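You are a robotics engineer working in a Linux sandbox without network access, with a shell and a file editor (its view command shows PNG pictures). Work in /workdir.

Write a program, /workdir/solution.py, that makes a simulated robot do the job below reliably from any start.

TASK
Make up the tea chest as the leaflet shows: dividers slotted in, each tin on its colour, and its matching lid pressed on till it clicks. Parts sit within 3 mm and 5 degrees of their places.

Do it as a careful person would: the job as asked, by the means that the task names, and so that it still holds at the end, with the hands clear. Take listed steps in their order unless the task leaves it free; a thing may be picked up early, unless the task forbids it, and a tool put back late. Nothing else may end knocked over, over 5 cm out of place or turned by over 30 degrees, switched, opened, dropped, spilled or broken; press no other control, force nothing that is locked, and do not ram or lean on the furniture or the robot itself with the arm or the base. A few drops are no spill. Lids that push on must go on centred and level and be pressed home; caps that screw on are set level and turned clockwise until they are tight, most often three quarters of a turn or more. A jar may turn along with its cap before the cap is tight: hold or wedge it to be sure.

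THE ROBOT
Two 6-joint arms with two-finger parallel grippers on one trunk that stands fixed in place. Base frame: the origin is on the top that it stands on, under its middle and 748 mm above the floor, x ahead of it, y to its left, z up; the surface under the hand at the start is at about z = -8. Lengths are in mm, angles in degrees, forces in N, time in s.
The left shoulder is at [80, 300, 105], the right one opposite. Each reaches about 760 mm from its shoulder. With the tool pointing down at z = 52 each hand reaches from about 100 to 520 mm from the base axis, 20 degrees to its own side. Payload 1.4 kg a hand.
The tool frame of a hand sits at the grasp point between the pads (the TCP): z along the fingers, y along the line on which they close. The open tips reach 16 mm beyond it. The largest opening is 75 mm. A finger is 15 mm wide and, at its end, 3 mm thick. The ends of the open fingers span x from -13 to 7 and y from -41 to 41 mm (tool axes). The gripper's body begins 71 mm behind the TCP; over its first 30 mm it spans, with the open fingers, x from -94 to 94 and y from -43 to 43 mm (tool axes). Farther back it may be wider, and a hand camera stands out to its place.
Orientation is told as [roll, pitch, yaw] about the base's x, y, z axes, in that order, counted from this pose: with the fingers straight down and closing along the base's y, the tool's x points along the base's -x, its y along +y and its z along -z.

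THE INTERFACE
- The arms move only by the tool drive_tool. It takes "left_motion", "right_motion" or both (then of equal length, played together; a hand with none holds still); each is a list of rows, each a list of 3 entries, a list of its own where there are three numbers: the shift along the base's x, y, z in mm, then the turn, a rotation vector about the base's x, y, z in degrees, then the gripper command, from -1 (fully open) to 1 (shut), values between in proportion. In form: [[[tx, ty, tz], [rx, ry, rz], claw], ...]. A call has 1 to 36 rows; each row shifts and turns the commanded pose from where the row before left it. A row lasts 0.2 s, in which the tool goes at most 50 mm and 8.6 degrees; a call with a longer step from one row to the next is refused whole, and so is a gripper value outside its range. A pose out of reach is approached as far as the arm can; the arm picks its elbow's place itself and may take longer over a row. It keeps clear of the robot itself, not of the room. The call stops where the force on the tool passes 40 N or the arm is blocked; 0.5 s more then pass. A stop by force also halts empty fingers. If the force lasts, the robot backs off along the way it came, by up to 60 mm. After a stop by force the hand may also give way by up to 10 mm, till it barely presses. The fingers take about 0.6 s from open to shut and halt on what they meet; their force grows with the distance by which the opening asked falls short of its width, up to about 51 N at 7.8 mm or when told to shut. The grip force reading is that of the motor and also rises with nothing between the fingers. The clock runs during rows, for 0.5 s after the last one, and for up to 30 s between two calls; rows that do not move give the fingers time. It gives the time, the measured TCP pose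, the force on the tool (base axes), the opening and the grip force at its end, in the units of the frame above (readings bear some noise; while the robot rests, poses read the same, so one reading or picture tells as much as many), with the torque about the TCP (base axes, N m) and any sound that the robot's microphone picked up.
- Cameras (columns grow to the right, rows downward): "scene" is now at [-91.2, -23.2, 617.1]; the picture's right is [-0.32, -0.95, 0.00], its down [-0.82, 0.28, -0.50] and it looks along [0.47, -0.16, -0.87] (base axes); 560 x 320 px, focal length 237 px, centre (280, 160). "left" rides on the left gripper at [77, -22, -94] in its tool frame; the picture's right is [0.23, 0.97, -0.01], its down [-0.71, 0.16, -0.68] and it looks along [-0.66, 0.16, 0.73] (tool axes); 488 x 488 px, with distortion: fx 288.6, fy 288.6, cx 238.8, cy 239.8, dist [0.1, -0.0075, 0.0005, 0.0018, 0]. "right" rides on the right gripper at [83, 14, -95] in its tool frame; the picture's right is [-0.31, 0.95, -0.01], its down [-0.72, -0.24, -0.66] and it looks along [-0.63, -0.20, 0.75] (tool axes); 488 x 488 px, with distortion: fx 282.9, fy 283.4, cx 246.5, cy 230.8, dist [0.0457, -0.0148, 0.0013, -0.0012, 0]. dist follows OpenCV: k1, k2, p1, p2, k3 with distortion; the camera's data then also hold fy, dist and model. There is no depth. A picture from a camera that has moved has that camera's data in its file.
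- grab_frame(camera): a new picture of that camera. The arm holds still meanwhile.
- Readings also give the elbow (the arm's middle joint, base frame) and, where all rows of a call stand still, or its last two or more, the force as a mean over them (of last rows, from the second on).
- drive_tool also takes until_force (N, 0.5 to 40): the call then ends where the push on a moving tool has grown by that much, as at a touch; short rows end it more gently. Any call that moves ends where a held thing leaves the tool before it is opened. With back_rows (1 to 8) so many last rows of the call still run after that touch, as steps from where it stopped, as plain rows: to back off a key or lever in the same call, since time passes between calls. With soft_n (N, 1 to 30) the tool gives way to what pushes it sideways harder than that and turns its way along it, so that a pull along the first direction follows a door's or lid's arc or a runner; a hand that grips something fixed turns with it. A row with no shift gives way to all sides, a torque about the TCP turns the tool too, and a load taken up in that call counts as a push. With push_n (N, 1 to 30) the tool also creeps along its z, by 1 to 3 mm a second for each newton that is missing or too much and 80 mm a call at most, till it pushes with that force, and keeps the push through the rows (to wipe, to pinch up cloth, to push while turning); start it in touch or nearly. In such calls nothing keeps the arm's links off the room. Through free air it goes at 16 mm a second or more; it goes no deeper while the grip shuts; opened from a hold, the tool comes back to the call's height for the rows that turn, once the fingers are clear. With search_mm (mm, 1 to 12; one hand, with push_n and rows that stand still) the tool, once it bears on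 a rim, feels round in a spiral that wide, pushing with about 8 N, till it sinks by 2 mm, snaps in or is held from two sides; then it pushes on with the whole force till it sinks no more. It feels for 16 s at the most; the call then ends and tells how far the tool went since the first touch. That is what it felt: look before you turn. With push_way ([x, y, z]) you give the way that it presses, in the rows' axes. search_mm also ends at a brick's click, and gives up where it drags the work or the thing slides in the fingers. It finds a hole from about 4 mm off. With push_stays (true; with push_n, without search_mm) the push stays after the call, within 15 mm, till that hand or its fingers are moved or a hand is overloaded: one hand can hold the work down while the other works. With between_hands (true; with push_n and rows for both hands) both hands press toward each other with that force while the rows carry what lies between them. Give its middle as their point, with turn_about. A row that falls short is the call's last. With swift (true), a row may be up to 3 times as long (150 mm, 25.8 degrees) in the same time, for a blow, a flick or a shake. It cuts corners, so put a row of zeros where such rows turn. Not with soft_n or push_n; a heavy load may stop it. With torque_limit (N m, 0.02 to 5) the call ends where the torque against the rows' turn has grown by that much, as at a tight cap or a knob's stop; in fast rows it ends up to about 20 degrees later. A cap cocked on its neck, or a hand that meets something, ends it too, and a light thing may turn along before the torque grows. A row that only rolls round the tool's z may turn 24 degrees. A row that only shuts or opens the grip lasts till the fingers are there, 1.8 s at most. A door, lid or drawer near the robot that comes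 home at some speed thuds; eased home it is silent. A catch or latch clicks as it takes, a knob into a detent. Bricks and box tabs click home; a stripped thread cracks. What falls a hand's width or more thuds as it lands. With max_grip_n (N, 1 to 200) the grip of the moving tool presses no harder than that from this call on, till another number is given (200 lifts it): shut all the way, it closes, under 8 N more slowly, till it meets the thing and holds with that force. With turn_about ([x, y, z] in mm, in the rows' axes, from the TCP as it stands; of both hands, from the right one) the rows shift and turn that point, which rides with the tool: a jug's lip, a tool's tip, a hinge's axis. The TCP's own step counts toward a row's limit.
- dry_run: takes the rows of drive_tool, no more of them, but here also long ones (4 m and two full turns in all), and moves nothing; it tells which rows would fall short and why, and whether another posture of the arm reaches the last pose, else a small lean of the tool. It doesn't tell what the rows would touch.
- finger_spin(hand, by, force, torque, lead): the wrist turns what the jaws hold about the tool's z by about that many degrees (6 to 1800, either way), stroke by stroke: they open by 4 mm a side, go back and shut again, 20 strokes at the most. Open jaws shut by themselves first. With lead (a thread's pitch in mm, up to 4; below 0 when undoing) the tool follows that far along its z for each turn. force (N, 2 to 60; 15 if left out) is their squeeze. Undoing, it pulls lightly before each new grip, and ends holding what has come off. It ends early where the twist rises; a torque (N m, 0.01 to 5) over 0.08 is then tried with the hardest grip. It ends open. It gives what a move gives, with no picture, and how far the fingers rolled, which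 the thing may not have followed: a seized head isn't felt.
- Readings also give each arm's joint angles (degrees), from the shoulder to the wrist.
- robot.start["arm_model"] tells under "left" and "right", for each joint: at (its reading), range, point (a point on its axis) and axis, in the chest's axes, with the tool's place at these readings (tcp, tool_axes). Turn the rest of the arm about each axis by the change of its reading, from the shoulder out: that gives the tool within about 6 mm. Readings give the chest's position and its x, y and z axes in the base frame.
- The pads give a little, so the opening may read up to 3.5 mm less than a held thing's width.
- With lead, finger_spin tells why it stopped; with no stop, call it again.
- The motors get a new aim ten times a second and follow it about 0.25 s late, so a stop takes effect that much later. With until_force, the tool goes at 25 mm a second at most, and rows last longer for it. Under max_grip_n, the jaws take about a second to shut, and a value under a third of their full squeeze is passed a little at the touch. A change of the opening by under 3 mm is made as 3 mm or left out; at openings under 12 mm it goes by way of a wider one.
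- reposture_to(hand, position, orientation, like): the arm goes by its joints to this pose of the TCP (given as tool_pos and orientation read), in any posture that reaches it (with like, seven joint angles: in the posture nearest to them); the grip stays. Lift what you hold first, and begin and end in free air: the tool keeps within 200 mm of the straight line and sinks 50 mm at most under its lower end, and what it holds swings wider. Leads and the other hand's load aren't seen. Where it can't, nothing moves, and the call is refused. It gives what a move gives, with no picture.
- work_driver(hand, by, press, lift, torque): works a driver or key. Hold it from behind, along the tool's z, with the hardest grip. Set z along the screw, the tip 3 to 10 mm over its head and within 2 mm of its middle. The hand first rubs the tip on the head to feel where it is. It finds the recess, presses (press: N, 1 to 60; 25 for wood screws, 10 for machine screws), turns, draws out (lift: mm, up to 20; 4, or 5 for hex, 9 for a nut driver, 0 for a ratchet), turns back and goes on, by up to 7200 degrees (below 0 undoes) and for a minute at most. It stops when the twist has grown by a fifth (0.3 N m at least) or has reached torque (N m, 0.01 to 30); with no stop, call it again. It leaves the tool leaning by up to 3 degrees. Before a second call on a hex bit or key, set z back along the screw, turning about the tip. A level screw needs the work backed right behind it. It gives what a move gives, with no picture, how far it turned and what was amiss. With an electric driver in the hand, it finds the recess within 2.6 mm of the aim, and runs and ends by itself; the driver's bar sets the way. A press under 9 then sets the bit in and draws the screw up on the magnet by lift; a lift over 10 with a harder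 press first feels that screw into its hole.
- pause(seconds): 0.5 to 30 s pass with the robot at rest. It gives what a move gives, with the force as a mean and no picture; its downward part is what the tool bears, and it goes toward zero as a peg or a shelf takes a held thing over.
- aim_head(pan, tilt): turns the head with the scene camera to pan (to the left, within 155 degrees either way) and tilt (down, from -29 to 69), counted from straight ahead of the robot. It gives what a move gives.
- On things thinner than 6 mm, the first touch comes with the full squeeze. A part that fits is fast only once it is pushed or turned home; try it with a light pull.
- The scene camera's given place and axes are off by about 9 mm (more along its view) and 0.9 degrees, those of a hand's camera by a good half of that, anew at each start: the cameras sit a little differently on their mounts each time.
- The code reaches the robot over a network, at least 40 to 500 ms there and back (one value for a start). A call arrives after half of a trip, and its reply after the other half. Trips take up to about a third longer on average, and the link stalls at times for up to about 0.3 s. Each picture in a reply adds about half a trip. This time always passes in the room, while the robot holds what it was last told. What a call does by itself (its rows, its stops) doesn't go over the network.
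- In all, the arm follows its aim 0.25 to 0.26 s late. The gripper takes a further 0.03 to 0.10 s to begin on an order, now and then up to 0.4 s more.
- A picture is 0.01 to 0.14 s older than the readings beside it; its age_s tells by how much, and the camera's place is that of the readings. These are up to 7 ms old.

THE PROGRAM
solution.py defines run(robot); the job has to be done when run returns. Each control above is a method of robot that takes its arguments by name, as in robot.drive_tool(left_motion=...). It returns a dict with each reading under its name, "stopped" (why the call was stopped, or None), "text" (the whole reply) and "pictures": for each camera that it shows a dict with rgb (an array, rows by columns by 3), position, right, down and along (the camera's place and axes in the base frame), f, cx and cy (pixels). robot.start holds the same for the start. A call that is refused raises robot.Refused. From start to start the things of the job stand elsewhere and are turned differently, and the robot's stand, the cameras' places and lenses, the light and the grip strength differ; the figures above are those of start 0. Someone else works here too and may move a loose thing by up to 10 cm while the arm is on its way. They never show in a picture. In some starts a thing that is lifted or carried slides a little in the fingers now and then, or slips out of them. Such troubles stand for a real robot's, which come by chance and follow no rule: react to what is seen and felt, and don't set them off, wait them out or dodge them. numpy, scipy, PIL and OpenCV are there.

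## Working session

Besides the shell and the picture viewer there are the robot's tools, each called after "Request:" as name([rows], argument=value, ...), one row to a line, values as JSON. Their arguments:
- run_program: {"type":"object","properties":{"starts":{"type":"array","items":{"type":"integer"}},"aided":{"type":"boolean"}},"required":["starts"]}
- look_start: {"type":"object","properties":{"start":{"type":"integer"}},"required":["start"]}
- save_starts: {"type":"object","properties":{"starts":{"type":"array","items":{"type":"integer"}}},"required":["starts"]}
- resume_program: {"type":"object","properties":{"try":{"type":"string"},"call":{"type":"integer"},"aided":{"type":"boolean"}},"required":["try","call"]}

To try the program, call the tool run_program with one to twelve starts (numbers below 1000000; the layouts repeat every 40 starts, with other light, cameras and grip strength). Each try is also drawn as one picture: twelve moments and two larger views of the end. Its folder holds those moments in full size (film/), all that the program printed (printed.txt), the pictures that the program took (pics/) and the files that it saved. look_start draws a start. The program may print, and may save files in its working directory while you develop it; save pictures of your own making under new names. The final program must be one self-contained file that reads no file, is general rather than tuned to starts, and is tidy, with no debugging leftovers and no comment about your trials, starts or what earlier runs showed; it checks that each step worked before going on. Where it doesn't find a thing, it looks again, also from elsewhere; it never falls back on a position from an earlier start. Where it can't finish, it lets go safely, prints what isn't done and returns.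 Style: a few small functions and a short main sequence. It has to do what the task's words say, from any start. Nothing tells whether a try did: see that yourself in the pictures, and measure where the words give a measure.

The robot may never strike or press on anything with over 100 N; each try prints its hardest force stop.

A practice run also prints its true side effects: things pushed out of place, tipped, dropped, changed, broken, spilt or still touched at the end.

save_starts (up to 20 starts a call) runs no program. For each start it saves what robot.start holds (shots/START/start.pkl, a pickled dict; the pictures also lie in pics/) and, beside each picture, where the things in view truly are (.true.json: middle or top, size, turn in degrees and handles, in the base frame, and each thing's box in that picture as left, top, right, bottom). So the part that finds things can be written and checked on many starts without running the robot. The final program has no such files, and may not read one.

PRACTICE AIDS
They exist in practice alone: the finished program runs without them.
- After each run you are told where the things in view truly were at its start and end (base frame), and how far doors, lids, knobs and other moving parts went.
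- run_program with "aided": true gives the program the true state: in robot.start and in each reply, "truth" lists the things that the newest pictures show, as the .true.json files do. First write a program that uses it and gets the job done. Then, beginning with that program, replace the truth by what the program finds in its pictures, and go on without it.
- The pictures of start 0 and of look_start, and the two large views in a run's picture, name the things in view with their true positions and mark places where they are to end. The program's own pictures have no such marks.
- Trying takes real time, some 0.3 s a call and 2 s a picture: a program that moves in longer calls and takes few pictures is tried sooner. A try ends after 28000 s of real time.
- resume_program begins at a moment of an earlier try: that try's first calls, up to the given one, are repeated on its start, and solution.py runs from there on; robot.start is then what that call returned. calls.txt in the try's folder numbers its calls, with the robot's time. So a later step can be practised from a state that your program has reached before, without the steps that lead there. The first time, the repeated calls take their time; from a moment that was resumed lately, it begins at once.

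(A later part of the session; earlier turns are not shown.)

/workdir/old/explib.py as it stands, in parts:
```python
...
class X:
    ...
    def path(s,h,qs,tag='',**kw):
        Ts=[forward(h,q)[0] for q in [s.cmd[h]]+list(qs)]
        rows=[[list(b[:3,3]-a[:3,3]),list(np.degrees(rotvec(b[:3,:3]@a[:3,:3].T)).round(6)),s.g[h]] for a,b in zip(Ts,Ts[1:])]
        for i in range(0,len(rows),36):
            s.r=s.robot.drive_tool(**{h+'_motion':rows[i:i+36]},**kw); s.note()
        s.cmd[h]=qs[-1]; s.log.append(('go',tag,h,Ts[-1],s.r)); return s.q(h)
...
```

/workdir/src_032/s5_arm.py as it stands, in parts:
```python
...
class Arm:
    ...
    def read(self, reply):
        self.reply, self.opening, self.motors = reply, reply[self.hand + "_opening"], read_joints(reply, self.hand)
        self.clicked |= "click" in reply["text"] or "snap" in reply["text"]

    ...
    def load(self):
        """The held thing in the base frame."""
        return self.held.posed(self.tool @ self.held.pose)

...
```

View /tmp/p901.png

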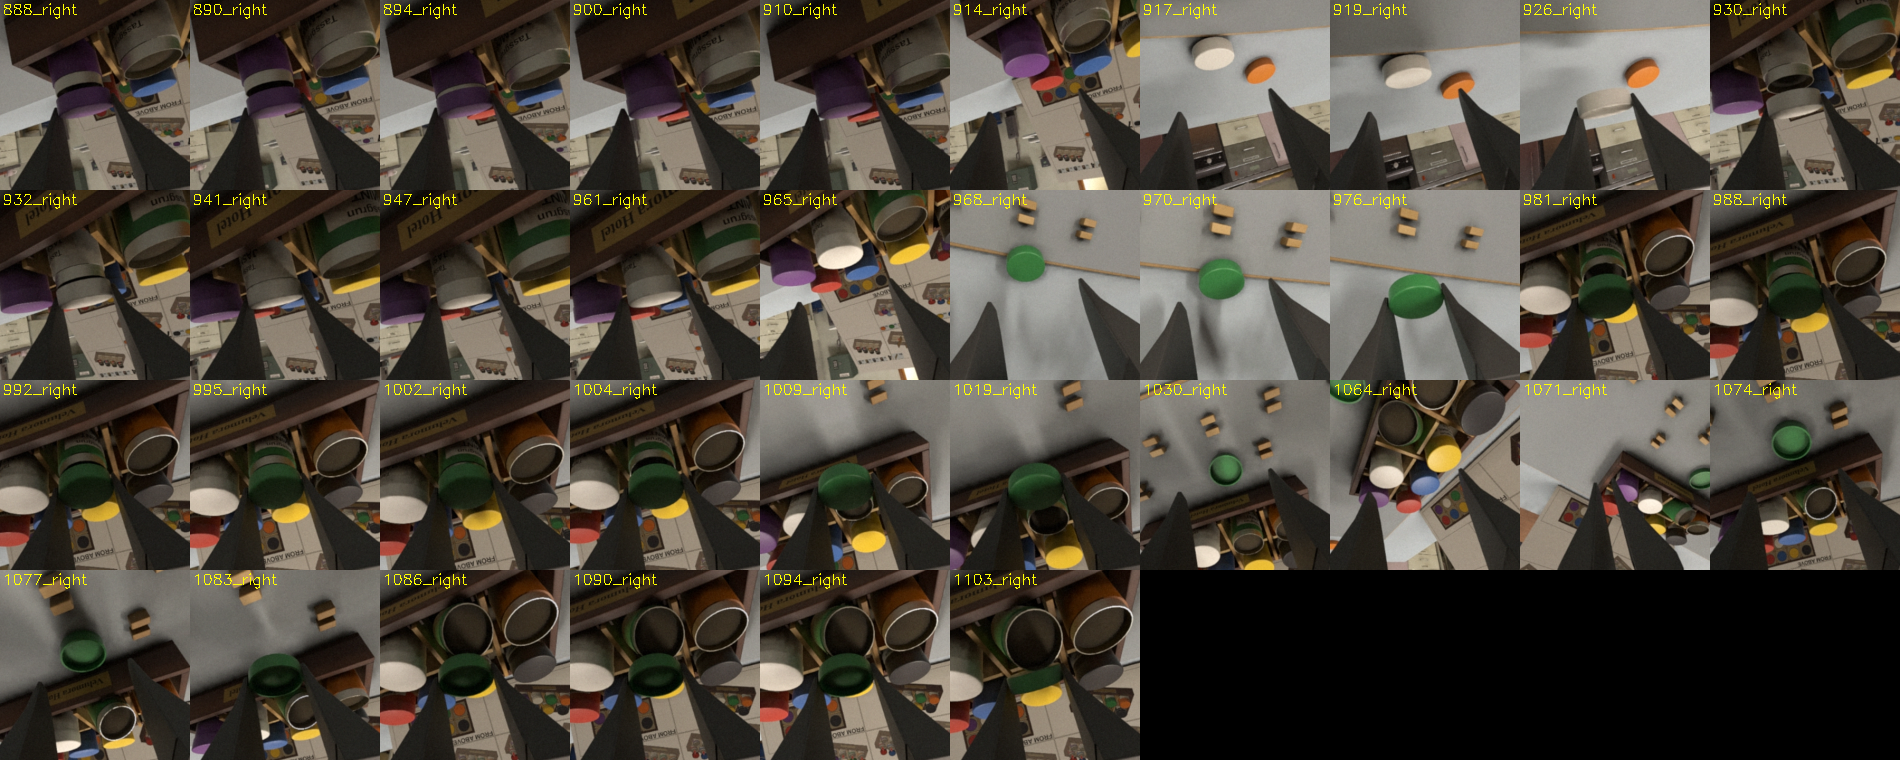

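```bash
cd /workdir/runs/034_start901; export OMP_NUM_THREADS=1; python - <<'E'
import json, numpy as np, cv2, glob, os
num=lambda f:int(os.path.basename(f).split('_')[0])
fs=sorted([f for f in glob.glob('pics/*.json') if num(f)>0],key=num)
calls=[l.split() for l in open('calls.txt')]
g=[c for c in calls if c[3] in('grab_frame','aim_head')]
print(len(fs),len(g))
T=[]
for f,c in zip(fs,g):
    if 976<=num(f)<=1142:
        j=json.load(open(f)); print(os.path.basename(f),c[0],c[1],j['position'],j['along'])
    if num(f) in(995,1002,1004,1009,1019,1030,1064,1074):
        t=cv2.imread(f[:-4]+'png'); t=np.clip(t*1.6,0,255).astype(np.uint8); cv2.putText(t,os.path.basename(f)[:-5],(2,16),0,.6,(0,255,255),2); T.append(t)
    if num(f)==1002: a=int(c[0])
    if num(f)==1064: b=int(c[0])
print(';'.join(f'{c[0]} {c[1]} {c[3][:5]}' for c in calls[a-1:b]))
cv2.imwrite('/tmp/mid.png',np.vstack([np.hstack(T[i:i+4]) for i in range(0,len(T),4)]))
E
cd /workdir/src; sed -n '138,199p' s5_arm.py; sed -n '114,124p;203,255p' s6_room.py
```

```text
520 520
976_right.json 917 1533.4 [342.7, -291.3, 160.1] [-0.2058, -0.5227, -0.8274]
981_right.json 921 1544.6 [324.9, -164.5, 171.5] [0.7358, 0.2752, -0.6187]
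988_right.json 928 1552.6 [324.0, -163.2, 161.0] [0.7283, 0.2789, -0.6259]
992_right.json 932 1556.1 [325.0, -163.1, 160.5] [0.7342, 0.2745, -0.6211]
995_right.json 935 1558.8 [323.7, -163.5, 161.1] [0.7282, 0.2751, -0.6278]
1002_right.json 942 1565.6 [325.9, -162.6, 154.2] [0.7195, 0.2678, -0.6409]
1004_right.json 944 1567.7 [326.3, -162.6, 169.4] [0.7188, 0.2685, -0.6414]
1009_right.json 949 1577.4 [310.0, -171.9, 194.8] [0.5422, 0.1894, -0.8186]
1019_right.json 959 1590.0 [313.3, -171.2, 182.6] [0.5063, 0.1699, -0.8454]
1030_right.json 970 1608.8 [267.0, -194.6, 209.1] [0.4752, 0.1511, -0.8669]
1064_right.json 1003 1686.7 [315.0, -101.6, 223.5] [0.738, -0.2662, -0.62]
1071_right.json 1010 1706.0 [375.2, -405.3, 266.5] [0.3865, 0.5773, -0.7193]
1074_right.json 1013 1712.3 [247.4, -208.0, 167.8] [0.7348, 0.263, -0.6252]
1077_right.json 1015 1715.3 [247.2, -205.1, 126.0] [0.7494, 0.2656, -0.6064]
1083_right.json 1021 1724.8 [248.2, -204.6, 138.1] [0.7483, 0.2653, -0.6081]
1086_right.json 1024 1730.5 [323.8, -165.5, 172.8] [0.7362, 0.2738, -0.6189]
1090_right.json 1028 1737.0 [319.2, -170.4, 166.0] [0.7426, 0.3233, -0.5866]
1094_right.json 1032 1742.8 [317.5, -172.9, 163.5] [0.7493, 0.3402, -0.5682]
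1103_right.json 1041 1754.5 [326.6, -166.0, 151.4] [0.7374, 0.3544, -0.5751]
1114_right.json 1052 1781.2 [198.2, -391.2, 145.4] [0.5239, -0.5263, -0.6697]
1116_right.json 1054 1784.8 [184.2, -392.3, 106.9] [0.5603, -0.5259, -0.64]
1138_right.json 1075 1811.8 [194.4, -395.8, 138.6] [0.4759, -0.5008, -0.723]
1142_right.json 1079 1822.2 [325.5, -164.1, 175.2] [0.6862, 0.2609, -0.6791]
942 1565.6 grab_;943 1567.6 drive;944 1567.7 grab_;945 1573.3 drive;946 1574.8 drive;947 1576.4 drive;948 1577.3 drive;949 1577.4 grab_;950 1579.9 drive;951 1581.7 drive;952 1583.2 drive;953 1584.2 drive;954 1586.2 drive;955 1587.1 drive;956 1588.1 drive;957 1589.0 drive;958 1590.0 drive;959 1590.0 grab_;960 1592.2 drive;961 1593.4 drive;962 1595.8 drive;963 1596.9 drive;964 1599.7 drive;965 1600.8 drive;966 1601.8 drive;967 1606.0 drive;968 1607.5 drive;969 1608.7 drive;970 1608.8 grab_;971 1610.5 drive;972 1618.2 drive;973 1619.8 drive;974 1627.5 drive;975 1631.6 drive;976 1639.4 drive;977 1643.3 drive;978 1644.3 drive;979 1645.3 drive;980 1646.3 drive;981 1647.3 drive;982 1648.2 drive;983 1649.3 drive;984 1650.3 drive;985 1651.2 drive;986 1652.2 drive;987 1653.2 drive;988 1654.1 drive;989 1655.7 drive;990 1656.6 drive;991 1658.8 drive;992 1660.1 drive;993 1662.9 drive;994 1664.1 drive;995 1667.2 drive;996 1668.4 drive;997 1671.8 drive;998 1672.9 drive;999 1680.7 drive;1000 1681.8 drive;1001 1683.4 drive;1002 1686.6 drive;1003 1686.7 grab_
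    def slide(self, tool, learn=0.6):
        """Moves the tool slowly along a straight line."""
        start, twist = self.tool, offset(self.tool, tool)
        self.glide([self.joints_near(nudged(start, share * twist)) for share in (0.25, 0.5, 0.75, 1.0)], 9.0, learn)

    def hovering(self, tool, height):
        """The pose from which the tool gets to the given one by sinking this far."""
        q = self.joints_for(tool)
        return self.tool_at(q + SHOULDER * height / jacobian(self.hand, q, tool[:3, 3])[2, 1])

    def sink(self, depth, pushes=5):
        """Lowers the tool this far, or till it rests on something. Only the shoulder turns; friction holds the rest."""
        angle = -depth / jacobian(self.hand, self.q, self.tool[:3, 3])[2, 1]
        goal, lead = self.motors[1] + angle, np.ptp(self.leads[:, 1]) / 2
        self.send(self.slack + np.outer(lead + np.linspace(0, angle, int(abs(depth) / 3) + 2), SHOULDER))
        for _ in range(pushes):
            if goal - self.motors[1] > 0.12 * DEGREE:
                self.send([self.aim + SHOULDER * np.clip(goal - self.motors[1], 0.25 * DEGREE, 0.45 * DEGREE)] * 2)
        self.send(np.linspace(self.aim, self.slack, 3)[1:])

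    def pulse(self, turns):
        """Turns joints by fractions of a degree: a short kick moves them less than a steady lead would."""
        before, slack, ways = self.motors, self.slack, np.array([turns < 0, turns > 0])
        self.send([slack + np.sign(turns) * (self.kicks * ways).sum(0) + turns * [2, 1.2, 1.2, 1.7, 1.9, 1.9], slack + turns])
        short = (turns - self.motors + before) * np.sign(turns)
        self.kicks = np.clip(self.kicks + 0.9 * short * ways, 0.5 * FRICTION, 2.6 * FRICTION)

    def settle(self, tool, across=0.8, height=2.0, yaw=1.0, point=np.zeros(3)):
        """Brings a point of the tool to its place in the given pose, to within so many mm and degrees."""
        joints, ways = [1, 3, 4, 5], [0, 1, 2, 5]
        for attempt in range(14):
            here = self.tool @ frame(point)
            twist = offset(here, tool @ frame(point))
            if attempt < 3 and (length(twist[:3]) > 4.5 or length(twist[3:5]) > 1.2 * DEGREE):
                self.slide(tool)
                continue
            levers = jacobian(self.hand, self.q, here[:3, 3])[np.ix_(ways, joints)]
            turns = np.linalg.solve(levers, twist[ways])
            turns *= np.abs(turns) > [height / abs(levers[2, 0]), across / 260, across / 190, yaw * DEGREE]
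            if not turns.any() or twist[2] < -5:
                return
            self.pulse(np.clip(turns, -DEGREE, DEGREE) @ np.eye(6)[joints])

    def press(self, force, point):
        """Bears straight down on what lies just under this point of the tool, then eases off."""
        lever = jacobian(self.hand, self.q, move(self.tool, point))[2]
        touching = self.slack + SHOULDER * (np.ptp(self.leads[:, 1]) / 2 - 4.0 / lever[1])
        ramp = np.r_[0, 0, np.linspace(0, 1, int(force / 4) + 2), 1, 1]
        self.send(touching - np.outer(ramp, force * lever / STIFFNESS))
        self.send(np.linspace(self.aim, self.slack, 4)[1:])

    def set_jaws(self, opening):
        self.claw = float(np.clip(1 - 2 * opening / 76, -1, 1))
        self.send([self.aim] * 2)

    def look(self, past_fingers=True):
        view = View(self.robot.grab_frame(camera=self.hand)["pictures"][self.hand])
        view.pose, view.grey = self.tool @ self.mount, self.grey
        if past_fingers:
            view.mask_own_hand(self.tool, self.opening)
        return view

    def sight_chest(self, view, shift=2.0, degrees=0.35, screens=(), rounds=3):
        """The chest where this picture shows it, going by its own edges and those of its finished dividers."""
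        rigid = [self.chest] + [seat.thing for seat in self.seats if seat.done and seat.kind in DIVIDER_HALF]
        edges = [thing.edges(view.eye, solids_of(other for other in [self.chest] + self.parts() if other is not thing) + list(screens))
                 for thing in rigid]
        edges = carried(undo(self.chest.pose), np.vstack(edges[:1] + [some[::3] for some in edges[1:]]))
        doubt = doubt_of(shift, degrees, self.chest.pose[:3, 3] - view.eye)
        return Thing("chest", *fit(view, lambda pose: carried(pose, edges), self.chest.pose, doubt, rounds))


# ---------------------------------------------------------------- calibrating
def stock(bench):
    """The loose part for each empty seat, as far as it has been found."""
    seats, things = bench.empty_seats(), [thing for thing in bench.loose if thing.sure]
    misfits = np.full((len(seats), len(things) + len(seats)), 4.5)
    for (row, seat), (column, thing) in itertools.product(enumerate(seats), enumerate(things)):
        way = length(thing.middle - bench.chest.at(seat.position))
        wrong = thing.misfits[seat.colour] if seat.kind in ROUND else (way / 630) ** 2
        misfits[row, column] = wrong + 2 * (1 - thing.score) if thing.kind == seat.kind else 9.0
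    return {seats[row]: things[column] for row, column in zip(*linear_sum_assignment(misfits)) if column < len(things)}


def rank(thing):
    return thing.score + HEAD_START[thing.kind][thing.on_side] + 0.3 * thing.sure


def clash(one, other):
    """Whether the two would take up the same room."""
    return any(distance(a.middle, b.solids()) < 10 or distance(a.cloud(), b.solids()).min() < -5 for a, b in ((one, other), (other, one)))


def alike(one, other):
    return one.kind == other.kind and length(one.middle - other.middle) < 9 and one.pose[:3, 2] @ other.pose[:3, 2] > 0.9


def refit(bench, view, thing, shift=3.0):
    """The loose thing where this picture shows it."""
    screens = solids_of([bench.chest] + [other for other in bench.parts() if other.sure and length(other.middle - thing.middle) > 30])
    may_lean = abs(board_margin(bench.chest.local(thing.middle))) < 45 or abs(np.sin(2 * lean(thing.pose))) > 0.1
    found = resting_fit(view, thing, shift, screens, may_lean and (thing.kind in ROUND or thing.on_side))
    read_colour(view, found, screens)
    return found


def appraise(bench, finder, guess):
    """The refitted guess, scored by both its fine edges and its rough outline."""
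    guesses = both_ways_round(finder.view, guess) if guess.kind == "tin" and guess.on_side else [guess]
    if not guesses:
        return Thing(guess.kind, guess.pose)
    thing = max((refit(bench, finder.view, guess) for guess in guesses), key=rank)
    thing.sure = well_seen(finder.view, thing) or guess.sure
    thing.score = (thing.score + finder.outline_scores(thing.kind, thing.middle[None], thing.pose[:3, :3])[0]) / 2
    return thing


def believable(finder, thing):
    if thing.kind in DIVIDER_HALF and (finder.material(thing.kind, thing.middle[None], thing.pose[:3, :3]) < 0.88
                                       or runs_on(finder.view, thing)):
        return False
    if thing.kind == "tin" and thing.on_side and paint_match(finder.view, thing) < 1.3:
        return False
    return thing.score > LEAST_SCORE[thing.kind][thing.on_side]
```

View /tmp/mid.png

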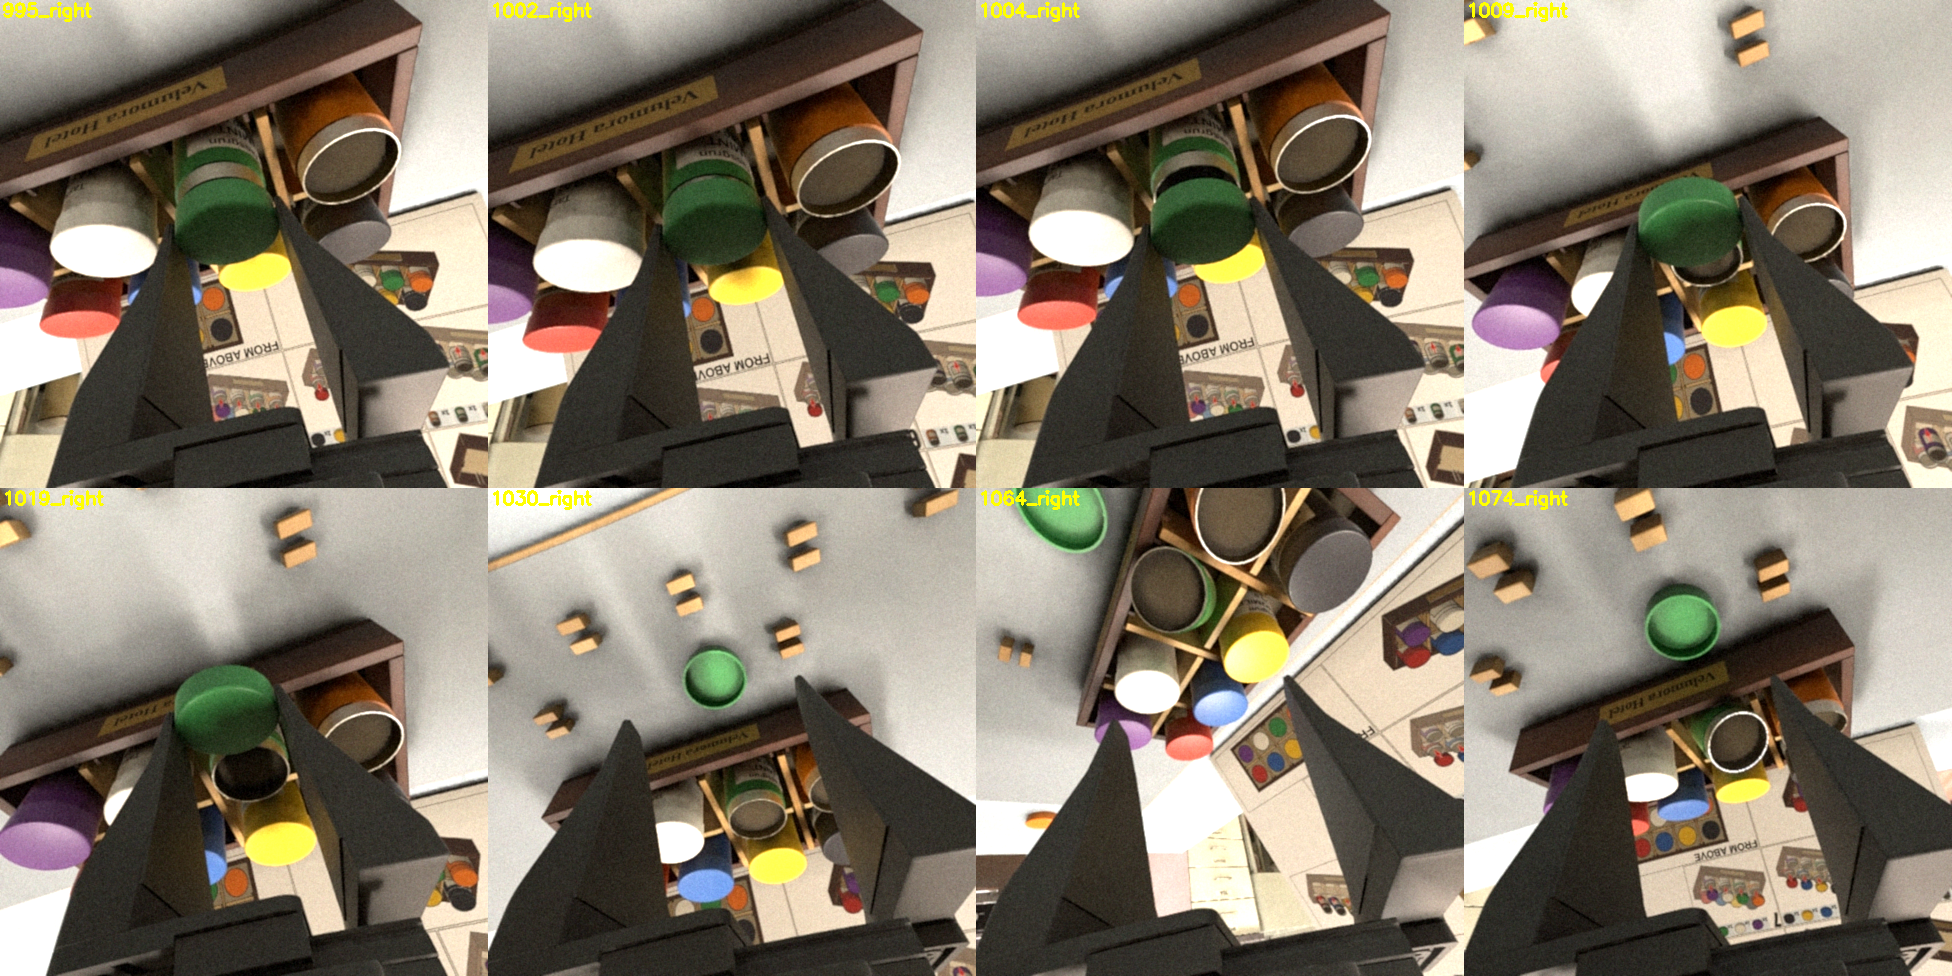

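```bash
cd /workdir/src; p(){ python - "$@" <<'E'
import sys,ast,glob
for f in sorted(glob.glob('s[1-9]_*.py')):
    s=open(f).read()
    for n in ast.walk(ast.parse(s)):
        if isinstance(n,(ast.FunctionDef,ast.ClassDef)) and n.name in sys.argv[1:]: print('#',f,n.lineno);print(ast.get_source_segment(s,n))
E
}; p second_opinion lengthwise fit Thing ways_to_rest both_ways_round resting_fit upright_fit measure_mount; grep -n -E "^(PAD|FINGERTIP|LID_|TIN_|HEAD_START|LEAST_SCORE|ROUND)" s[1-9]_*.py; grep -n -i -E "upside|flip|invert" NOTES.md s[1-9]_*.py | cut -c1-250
```

```text
# s2_vis.py 168
def fit(view, outline, pose, doubt, rounds=3, enough=0.75):
    """Moves a model till its edges lie on those in the picture; gives its pose and the share of edges found.

    outline(pose) gives the visible edge samples. The columns of doubt are twists of one standard deviation."""
    best, share = np.zeros(doubt.shape[1]), 0.0
    for attempt in range(rounds):
        state = best * (attempt % 4 != 3)
        now = nudged(pose, doubt @ state)
        edges = outline(now)
        edges = edges[(np.abs(view.project(edges[:, :3]) - view.centre) < view.centre + 20).all(1)]
        if len(edges) < 12 or (attempt > 1 and share > enough):
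            break
        edges = edges[::len(edges) // 350 + 1]
        state = best_guess(view, edges, edge_shifts(view, edges, now[:3, 3]) @ doubt, state, (1.0, 0.4, 0.7, 1.3)[attempt % 4])
        best, share = max((best, share), refine(view, outline, pose, doubt, state), key=lambda result: result[1])
    return nudged(pose, doubt @ best), share
# s3_parts.py 64
class Thing:
    """The chest or one of its parts, with its pose in the base frame."""
    scale = 1.0

    def __init__(self, kind, pose, score=0.0):
        self.kind, self.pose, self.score = kind, pose, score
        self.readings, self.sure, self.snug = np.full(9, 1e-3), False, False

    @property
    def misfits(self):
        """How badly it matches each colour: readings holds their weighted sums and the sum of the weights."""
        return self.readings[:-1] / self.readings[-1]

    @property
    def height(self):
        return HEIGHT[self.kind] * self.scale

    @property
    def width(self):
        return (2 * ROUND[self.kind][0] if self.kind in ROUND else DIVIDER_THICK) * self.scale

    @property
    def on_side(self):
        return bool(abs(self.pose[2, 2]) < 0.55)

    @property
    def middle(self):
        return move(self.pose, UP * self.height / 2)

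    def at(self, points):
        return move(self.pose, np.multiply(points, self.scale))

    def local(self, points):
        return move(undo(self.pose), points) / self.scale

    def solids(self, shape=None):
        return [(is_round, self.pose @ frame(pose[:3, 3] * self.scale, pose[:3, :3]), half * self.scale)
                for is_round, pose, half in shape or SHAPES[self.kind][0]]

    def cloud(self):
        return self.at(SHAPES[self.kind][1][::3, :3])

    def edges(self, eye, screens=()):
        """The edge samples that show from the eye, past the thing itself and the screening solids.

        From close by, a divider's short edges count several times. A lid that is snug on its tin shows no lower edge."""
        solids, edges = SHAPES[self.kind]
        local_eye = self.local(eye)
        if self.kind in DIVIDER_HALF and length(local_eye) < 240:
            edges = np.repeat(edges, np.where(edges[:, 4] > 0.9, 5, 1), 0)
        if self.kind in ROUND:
            edges = np.vstack([edges[edges[:, 2] >= self.snug], flanks(local_eye, *ROUND[self.kind])])
        if self.kind == "tin" and local_eye[2] < TIN_HEIGHT + 0.2 * length(local_eye):
            edges = np.vstack([edges, ring(TIN_HEIGHT * UP, NECK_RADIUS), flanks(local_eye, NECK_RADIUS, TIN_BODY, TIN_HEIGHT)])
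        edges = edges[~hidden(local_eye, edges[:, :3], solids, -0.1)]
        edges = carried(self.pose, np.c_[edges[:, :3] * self.scale, edges[:, 3:]])
        return edges[~hidden(eye, edges[:, :3], screens, 0.3)]

    def posed(self, pose):
        twin = copy.copy(self)
        twin.pose = pose
        return twin

    def fitted(self, view, doubt, screens=(), rounds=3):
        """A copy of the thing where the picture shows it, scored by the share of its edges that were found."""
        pose, share = fit(view, lambda guess: self.posed(guess).edges(view.eye, screens), self.pose, doubt, rounds)
        found = self.posed(pose)
        found.score = share
        return found
# s4_find.py 101
def both_ways_round(view, tin):
    """A lying tin with its neck at either end, shifted along itself till its body covers the paint."""
    ways = [max((way.posed(way.pose @ frame(shift * UP)) for shift in np.arange(-12, 13, 1.5)),
                key=lambda guess: paint_match(view, guess)) for way in (tin, flipped(tin))]
    return [way for way in ways if paint_match(view, way) > 1.2]
# s4_find.py 121
def ways_to_rest(kind):
    """The heights that the middle of a loose part may have, each with the axes that go with it."""
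    count = {"lid": 10, "tin": 14, "short": 24, "long": 48}[kind]
    yaws = rz(np.arange(count) * np.pi / count)
    return [(HEIGHT[kind] / 2, yaws[:1] if kind in ROUND else yaws), (Thing(kind, None).width / 2, yaws @ rx(np.pi / 2))]
# s4_find.py 199
def second_opinion(view, thing, found, doubt, screens, margin=0.07):
    """What was found, unless a fit of the thing within this wider doubt matches clearly better."""
    if found.score < 0.9 - margin:
        other = thing.fitted(view, doubt, screens, 6)
        if other.score > found.score + margin:
            return other
    return found
# s4_find.py 208
def resting_fit(view, thing, shift, screens=(), may_lean=True):
    """Fits a part that rests on something level or leans on an edge."""
    level, leaning = (doubt_of(np.array([shift, shift, rise]), np.array([tilt, tilt, 4]), thing.pose[:3, 3] - thing.middle)
                      for rise, tilt in ((0.5, 0.3), (1.5, 9)))
    found = thing.fitted(view, level, screens, 2)
    return second_opinion(view, thing, found, leaning, screens) if may_lean else found
# s4_find.py 221
def upright_fit(view, thing, shift, screens):
    """Fits a level part whose height is known. Its apparent size is not trusted, since blur changes it."""
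    ray = unit(thing.at(HEIGHT[thing.kind] * UP) - view.eye)
    found = thing.fitted(view, np.c_[doubt_of(np.array([shift, shift, 0.03]), 0.03), np.r_[shift * ray, 0, 0, 0]], screens)
    return found.posed(frame(ray * (thing.pose - found.pose)[2, 3] / ray[2]) @ found.pose)
# s4_find.py 228
def lengthwise(view, expected, found, spread):
    """A divider that is seen end-on, slid along itself till its top shows steps in colour at its ends and notches alone."""
    if found.kind not in DIVIDER_HALF or unit(found.local(view.eye))[2] < 0.5:
        return found
    places, end = np.arange(-140, 140, 0.25), DIVIDER_HALF[found.kind] - 0.7
    points = found.at(lattice(places, [-1, 0, 1], [DIVIDER_HEIGHT])).reshape(3, -1, 3)
    pixels = view.project(points)
    way = 1.3 * unit(np.gradient(pixels, axis=1))
    change = (sample(view.lab, pixels + way) - sample(view.lab, pixels - way)).mean(0)
    shown = view.shows(points[1])
    steps = np.where(shown, length(change) / (length(change) + 4), 0.3)
    peaks = np.maximum(steps * (steps > np.maximum(np.roll(steps, 1), np.roll(steps, -1))), 0.3)
    limits = [-end] + [cut + side * 4.3 for cut in (-PITCH, 0, PITCH) for side in (-1, 1) if found.kind == "long"] + [end]
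    likeliest = found.local(expected.at(DIVIDER_HEIGHT * UP))[0]

    def match(shift):
        cells = np.searchsorted(places, np.add(limits, shift))
        marks = steps[cells]
        marks[1:-1] *= (change[:, 0] * shown)[cells[1:-1]] * np.resize([-1, 1], len(cells) - 2) >= 0
        return marks.sum() - sum(peaks[a + 10:b - 10].max() for a, b in cells.reshape(-1, 2)) - 0.04 * ((shift - likeliest) / spread) ** 2
    return found.posed(found.pose @ frame((max(np.arange(-25, 25, 0.25), key=match), 0, 0)))
# s5_arm.py 209
def measure_mount(self, view):
        """Where the camera sits on the hand, by the open fingers in its picture, and how well they matched."""
        doubt = doubt_of(7, 0.3, self.tool[:3, 3] - view.eye)
        found, share = fit(view, lambda pose: carried(pose, finger_edges(self.opening)), self.tool, doubt, 8)
        return undo(found) @ view.pose, share
s3_parts.py:11:TIN_RADIUS, TIN_BODY, TIN_HEIGHT, NECK_RADIUS, MOUTH_RADIUS = 21.1, 47.4, 56.6, 19.9, 18.6
s3_parts.py:12:LID_RADIUS, LID_HEIGHT, LID_SEAT = 21.3, 12.4, 47.9
s3_parts.py:60:ROUND = {"tin": (TIN_RADIUS, 0, TIN_BODY), "lid": (LID_RADIUS, 0, LID_HEIGHT)}
s6_room.py:199:LEAST_SCORE = {"long": (0.68, 0.6), "short": (0.65, 0.62), "tin": (0.58, 0.6), "lid": (0.64, 0.75)}
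s6_room.py:200:HEAD_START = {"long": (0.25, 0.15), "short": (0.1, 0.05), "tin": (0.2, 0.15), "lid": (0.0, -0.12)}
s7_plan.py:6:PAD, TIP_CORNERS = np.array([-1.0, 0.0, 9.0]), np.array([[-4.9, 0, 16], [FINGER_FRONT, 0, 16]])
s7_plan.py:7:FINGERTIP = TIP_CORNERS.mean(0)
s4_find.py:90:def flipped(thing):
s4_find.py:104:                key=lambda guess: paint_match(view, guess)) for way in (tin, flipped(tin))]
```

```bash
cd /workdir/src; grep -v '#DEV$' s7_plan.py
```

```text
# ---------------------------------------------------------------- choosing grips

PAD, TIP_CORNERS = np.array([-1.0, 0.0, 9.0]), np.array([[-4.9, 0, 16], [FINGER_FRONT, 0, 16]])
FINGERTIP = TIP_CORNERS.mean(0)
TIP_HEIGHT = {"long": 21.0, "short": 21.0, "tin": 40.0, "lid": 1.2}
TILTS = np.array([-55, -45, -35, -25, -15, -7, 0, 6, 12, 17, 22, 27, 32, 38, 45, 52, 58]) * DEGREE
GRIP_PLACES = {"long": (0, 28.5, -28.5), "short": (-23,), "tin": (0,), "lid": (0,)}
REGRIP_COST, NO_WAY = 2.5, 1e3


def grips(kind):
    """Tool poses in the part's frame, tilted about the line on which the fingers close. Round parts go any way up."""
    pads = [frame(Thing.scale * np.array([place, 0, TIP_HEIGHT[kind]]) + ((TIP_CORNERS - PAD) @ ry(tilt))[:, 2].max() * UP, ry(-tilt))
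            for place in GRIP_PLACES[kind] for tilt in TILTS]
    if kind in ROUND:
        top = HEIGHT[kind] * Thing.scale * UP
        pads += [frame(top, rx(np.pi)) @ pad for pad in pads]
        pads += [frame(top / 2, ry(tilt * DEGREE)) for tilt in (-120, -105, -90, -75, -63, 63, 75, 90, 105, 120)]
    return np.array(pads) @ frame(axes=DOWN) @ frame(-PAD)


def spins(kind, count=24):
    """The turns about its own z that leave a part as it is."""
    count = count if kind in ROUND else 2
    return frame(axes=rz(np.arange(count) * 2 * np.pi / count))


def backed_off(tools, way):
    """The tool drawn back, halfway between straight up and along its fingers."""
    return frame(way * unit(UP - tools[..., :3, 2])) @ tools


def past_pole(arm, points):
    """Whether the arm would have to swing through the head's pole to get to the points."""
    to_points, to_pole = (-SIDE[arm.hand] * np.arctan2(way[..., 1], way[..., 0]) for way in (arm.reach(points), arm.reach(0 * UP)))
    return (to_points > to_pole) & (length(arm.reach(points)) > 200)


def pose_costs(arm, tools, width, obstacles):
    """How awkward it is to take up or set down a thing this wide with the tool in each of the poses."""
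    ground, solids = obstacles
    q = arm.joints_for(np.array([tools, raised(tools, 22), raised(tools, 60), backed_off(tools, 50)]))
    q[1:, ..., 2] = np.maximum(q[1:, ..., 2], JOINT_LOW[2])
    cramped = length(arm.reach(tools[..., :3, 3])) < CRAMPED
    q[2:, cramped, 3] = np.minimum(q[2:, cramped, 3], JOINT_HIGH[3] + arm.bias[3] - 2.5 * DEGREE)
    margin = joint_margin(q - arm.bias) / DEGREE
    margin = np.minimum(margin[0], margin[1:].min(0) + 4)
    slant = np.arccos(np.clip(-tools[..., 2, 2], -1, 1)) / DEGREE
    costs, possible = np.full(margin.shape, NO_WAY), (margin > 3) & (slant < 64) & ~past_pole(arm, tools[..., :3, 3])
    if possible.any():
        q, fingers = q[:, possible], finger_balls(width + 9)
        beside = ball_gap(arm.tool_at(q), fingers, solids, 8.0).min(0)
        below = ball_gap(tools[possible], fingers, ground, 8.0)
        own = keep_out_gap(arm, q, width + 9).min(0)
        body = np.minimum(body_gap(arm, q, width + 9, ground + solids).min(0), own + 5)
        costs[possible] = ((slant[possible] / 24) ** 2 + (6 / margin[possible]) ** 2 + (18 * DEGREE / q[0, :, 2]) ** 3
                           + ((8 - beside) / 7) ** 4 + (np.maximum(22 - body, 0) / 13) ** 3 + 0.1 * q[0, :, 5] ** 2
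                           + np.clip(12 - own, 0, 12) / 2 + NO_WAY * ((beside < -3) | (below < -3.5) | (body < 1)))
    for dead_end in arm.dead_ends:
        costs += 6 * np.exp(-(((tools - dead_end) / [0.45, 0.45, 0.45, 45]) ** 2).sum((-2, -1)))
    return costs


def grip_costs(bench, thing, obstacles):
    """For each arm and each grip, the cost at the best spin of the thing."""
    tools = thing.pose @ spins(thing.kind) @ grips(thing.kind)[:, None]
    return np.array([pose_costs(arm, tools, thing.width, obstacles).min(1) for arm in bench.arms])


def best_spin(arm, thing, grip, obstacles, like=None):
    """The tool's pose in the thing's frame for this grip, spun the handiest way or much like a given pose."""
    options = spins(thing.kind, 72) @ grip
    costs = pose_costs(arm, thing.pose @ options, thing.width, obstacles)
    if like is not None:
        costs += 3 * length((thing.pose @ options - like)[:, :3, 1])
    for option in options[np.argsort(costs)[:np.sum(costs < NO_WAY)]]:
        arm.bound_for = thing.pose @ option
        if arm.clears_body(np.array([backed_off(arm.bound_for, way) for way in (90, 50, 25, -2)])):
            return option
        arm.dead_ends.append(arm.bound_for)
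    raise Setback("there is no room for the hand")


def close_outlook(arm, tool, solids):
    """A pose just short of this grip at which the fingers keep clear of the solids, both wide open and as they close."""
    fingers = np.vstack([finger_balls(opening) for opening in np.linspace(15, arm.opening, 5)])
    for way in (34, 42, 50, 58):
        outlook = arm.tool_at(arm.joints_near(backed_off(tool, way), LOOKING_BEND))
        if ball_gap(outlook, fingers, solids, 10.0) > 7:
            break
    return outlook


def best_pull(arm, thing, obstacles):
    """The tool's pose behind a far part, and the shift that brings the part nearest without its meeting anything."""
    out, options = unit(arm.reach(thing.middle)), []
    for aside, share in itertools.product(np.arange(-60, 61, 15) * DEGREE, (1.0, 0.5, 0.0)):
        way = -rz(aside) @ out
        tip = thing.middle * [1, 1, 0] - (thing.width / 2 + 12) * way + (thing.cloud()[:, 2].max() - 6) * UP
        axes = rz(np.arctan2(out[1], out[0]) + share * aside) @ ry(127 * DEGREE) @ rz(np.array([95, -95]) * DEGREE)
        hooks = frame(tip, axes) @ frame(-FINGERTIP)
        squeeze = sum(max(10 - distance(thing.cloud() + step * way, obstacles[1]).min(), 0) for step in (15, 30, 45, 55))
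        costs = pose_costs(arm, hooks, -9, obstacles) + 20 * (1 + way @ out) + 10 * ((1 - share) * aside) ** 2 + squeeze
        options.append((costs.min(), hooks[costs.argmin()], frame(55 * way - 4 * UP)))
    cost, hook, pull = min(options, key=lambda option: option[0])
    if cost >= NO_WAY:
        raise Setback("it lies out of reach")
    return hook, pull


def free_spots(bench, kind, solids, count=8):
    """Level places with room for a part: first those that both arms reach well, then those handy for either."""
    local = lattice(np.arange(-330, 100, 12), np.arange(-520, 521, 12))
    room = DIVIDER_HALF.get(kind, 30.0)
    spots = on_ground(bench.chest, local[np.abs(board_margin(local)) > 34])
    gaps = distance(spots + 8 * UP, solids)
    spots, gaps = spots[gaps > min(room + 8, 42)], gaps[gaps > min(room + 8, 42)]
    reaches = np.array([length((spots - arm_base(hand))[:, :2]) for hand in SIDE])
    chosen = []
    for awkward in itertools.islice(itertools.cycle([reaches.max(0), np.abs(reaches[0] - 300), reaches.max(0), np.abs(reaches[1] - 300)]), count):
        taken = sum(1e3 * (length(spots - spot) < 60) for spot in chosen)
        chosen.append(spots[np.argmin(awkward - 2 * np.minimum(gaps, 70) + taken)])
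    return chosen


def stopovers(bench, thing, solids):
    """Batches of poses in which the thing could be set down for a new grip: standing, then on its side."""
    spots = free_spots(bench, thing.kind, solids)
    yaws = bench.chest.pose[:3, :3] @ rz(np.arange(8) * np.pi / 4)
    standing = [thing.posed(frame(spot, yaw)) for spot in spots for yaw in yaws[:1 if thing.kind in ROUND else 4]]
    yield [stop for stop in standing if distance(stop.cloud(), solids).min() > 8]
    if thing.kind in ROUND:
        yield [thing.posed(frame(spot + thing.width / 2 * UP, yaw @ rx(np.pi / 2)) @ frame(-thing.height / 2 * UP))
               for spot in spots[:4] for yaw in yaws]


def resting_place(bench, arm):
    """The handiest free place for what the arm holds."""
    obstacles, options = bench.obstacles(), spins(arm.held.kind) @ undo(arm.held.pose)
    return min(itertools.chain(*stopovers(bench, arm.held, obstacles[1])),
               key=lambda place: pose_costs(arm, raised(place.pose, 4) @ options, place.width, obstacles).min() + 9 * place.on_side)


def plan(bench, thing, seat):
    """The first leg of the cheapest way to the seat: the arm, the grip, and the stopover if one is needed."""
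    obstacles = bench.obstacles(thing)
    places = [seat.goal(bench.chest), thing]
    costs = [grip_costs(bench, place, obstacles) for place in places]
    costs[0] = 1.5 * costs[0] + NO_WAY * (grips(thing.kind)[:, 0, 2] > np.sin(40 * DEGREE))
    for batch in itertools.chain([[]], stopovers(bench, thing, obstacles[1])):
        places += batch
        costs += [grip_costs(bench, place, obstacles) for place in batch]
        legs = np.array(costs)[:, None] + np.array(costs) + REGRIP_COST
        onward = np.r_[0.0, np.full(len(places) - 1, np.inf)]
        for _ in range(3):
            onward = np.minimum(onward, (legs.min((2, 3)) + onward).min(1))
        if onward[1] < min(costs[0].min() + costs[1].min() + REGRIP_COST * (2 + 2 * bool(batch)), NO_WAY):
            break
    if onward[1] >= NO_WAY:
        bench.lose(thing)
        raise Setback("no grip leads to the seat")
    onward[1] = np.inf
    stop, arm, grip = np.unravel_index(np.argmin(legs[1] + onward[:, None, None]), legs[1].shape)
    return bench.arms[arm], grips(thing.kind)[grip], places[stop] if stop else None
```

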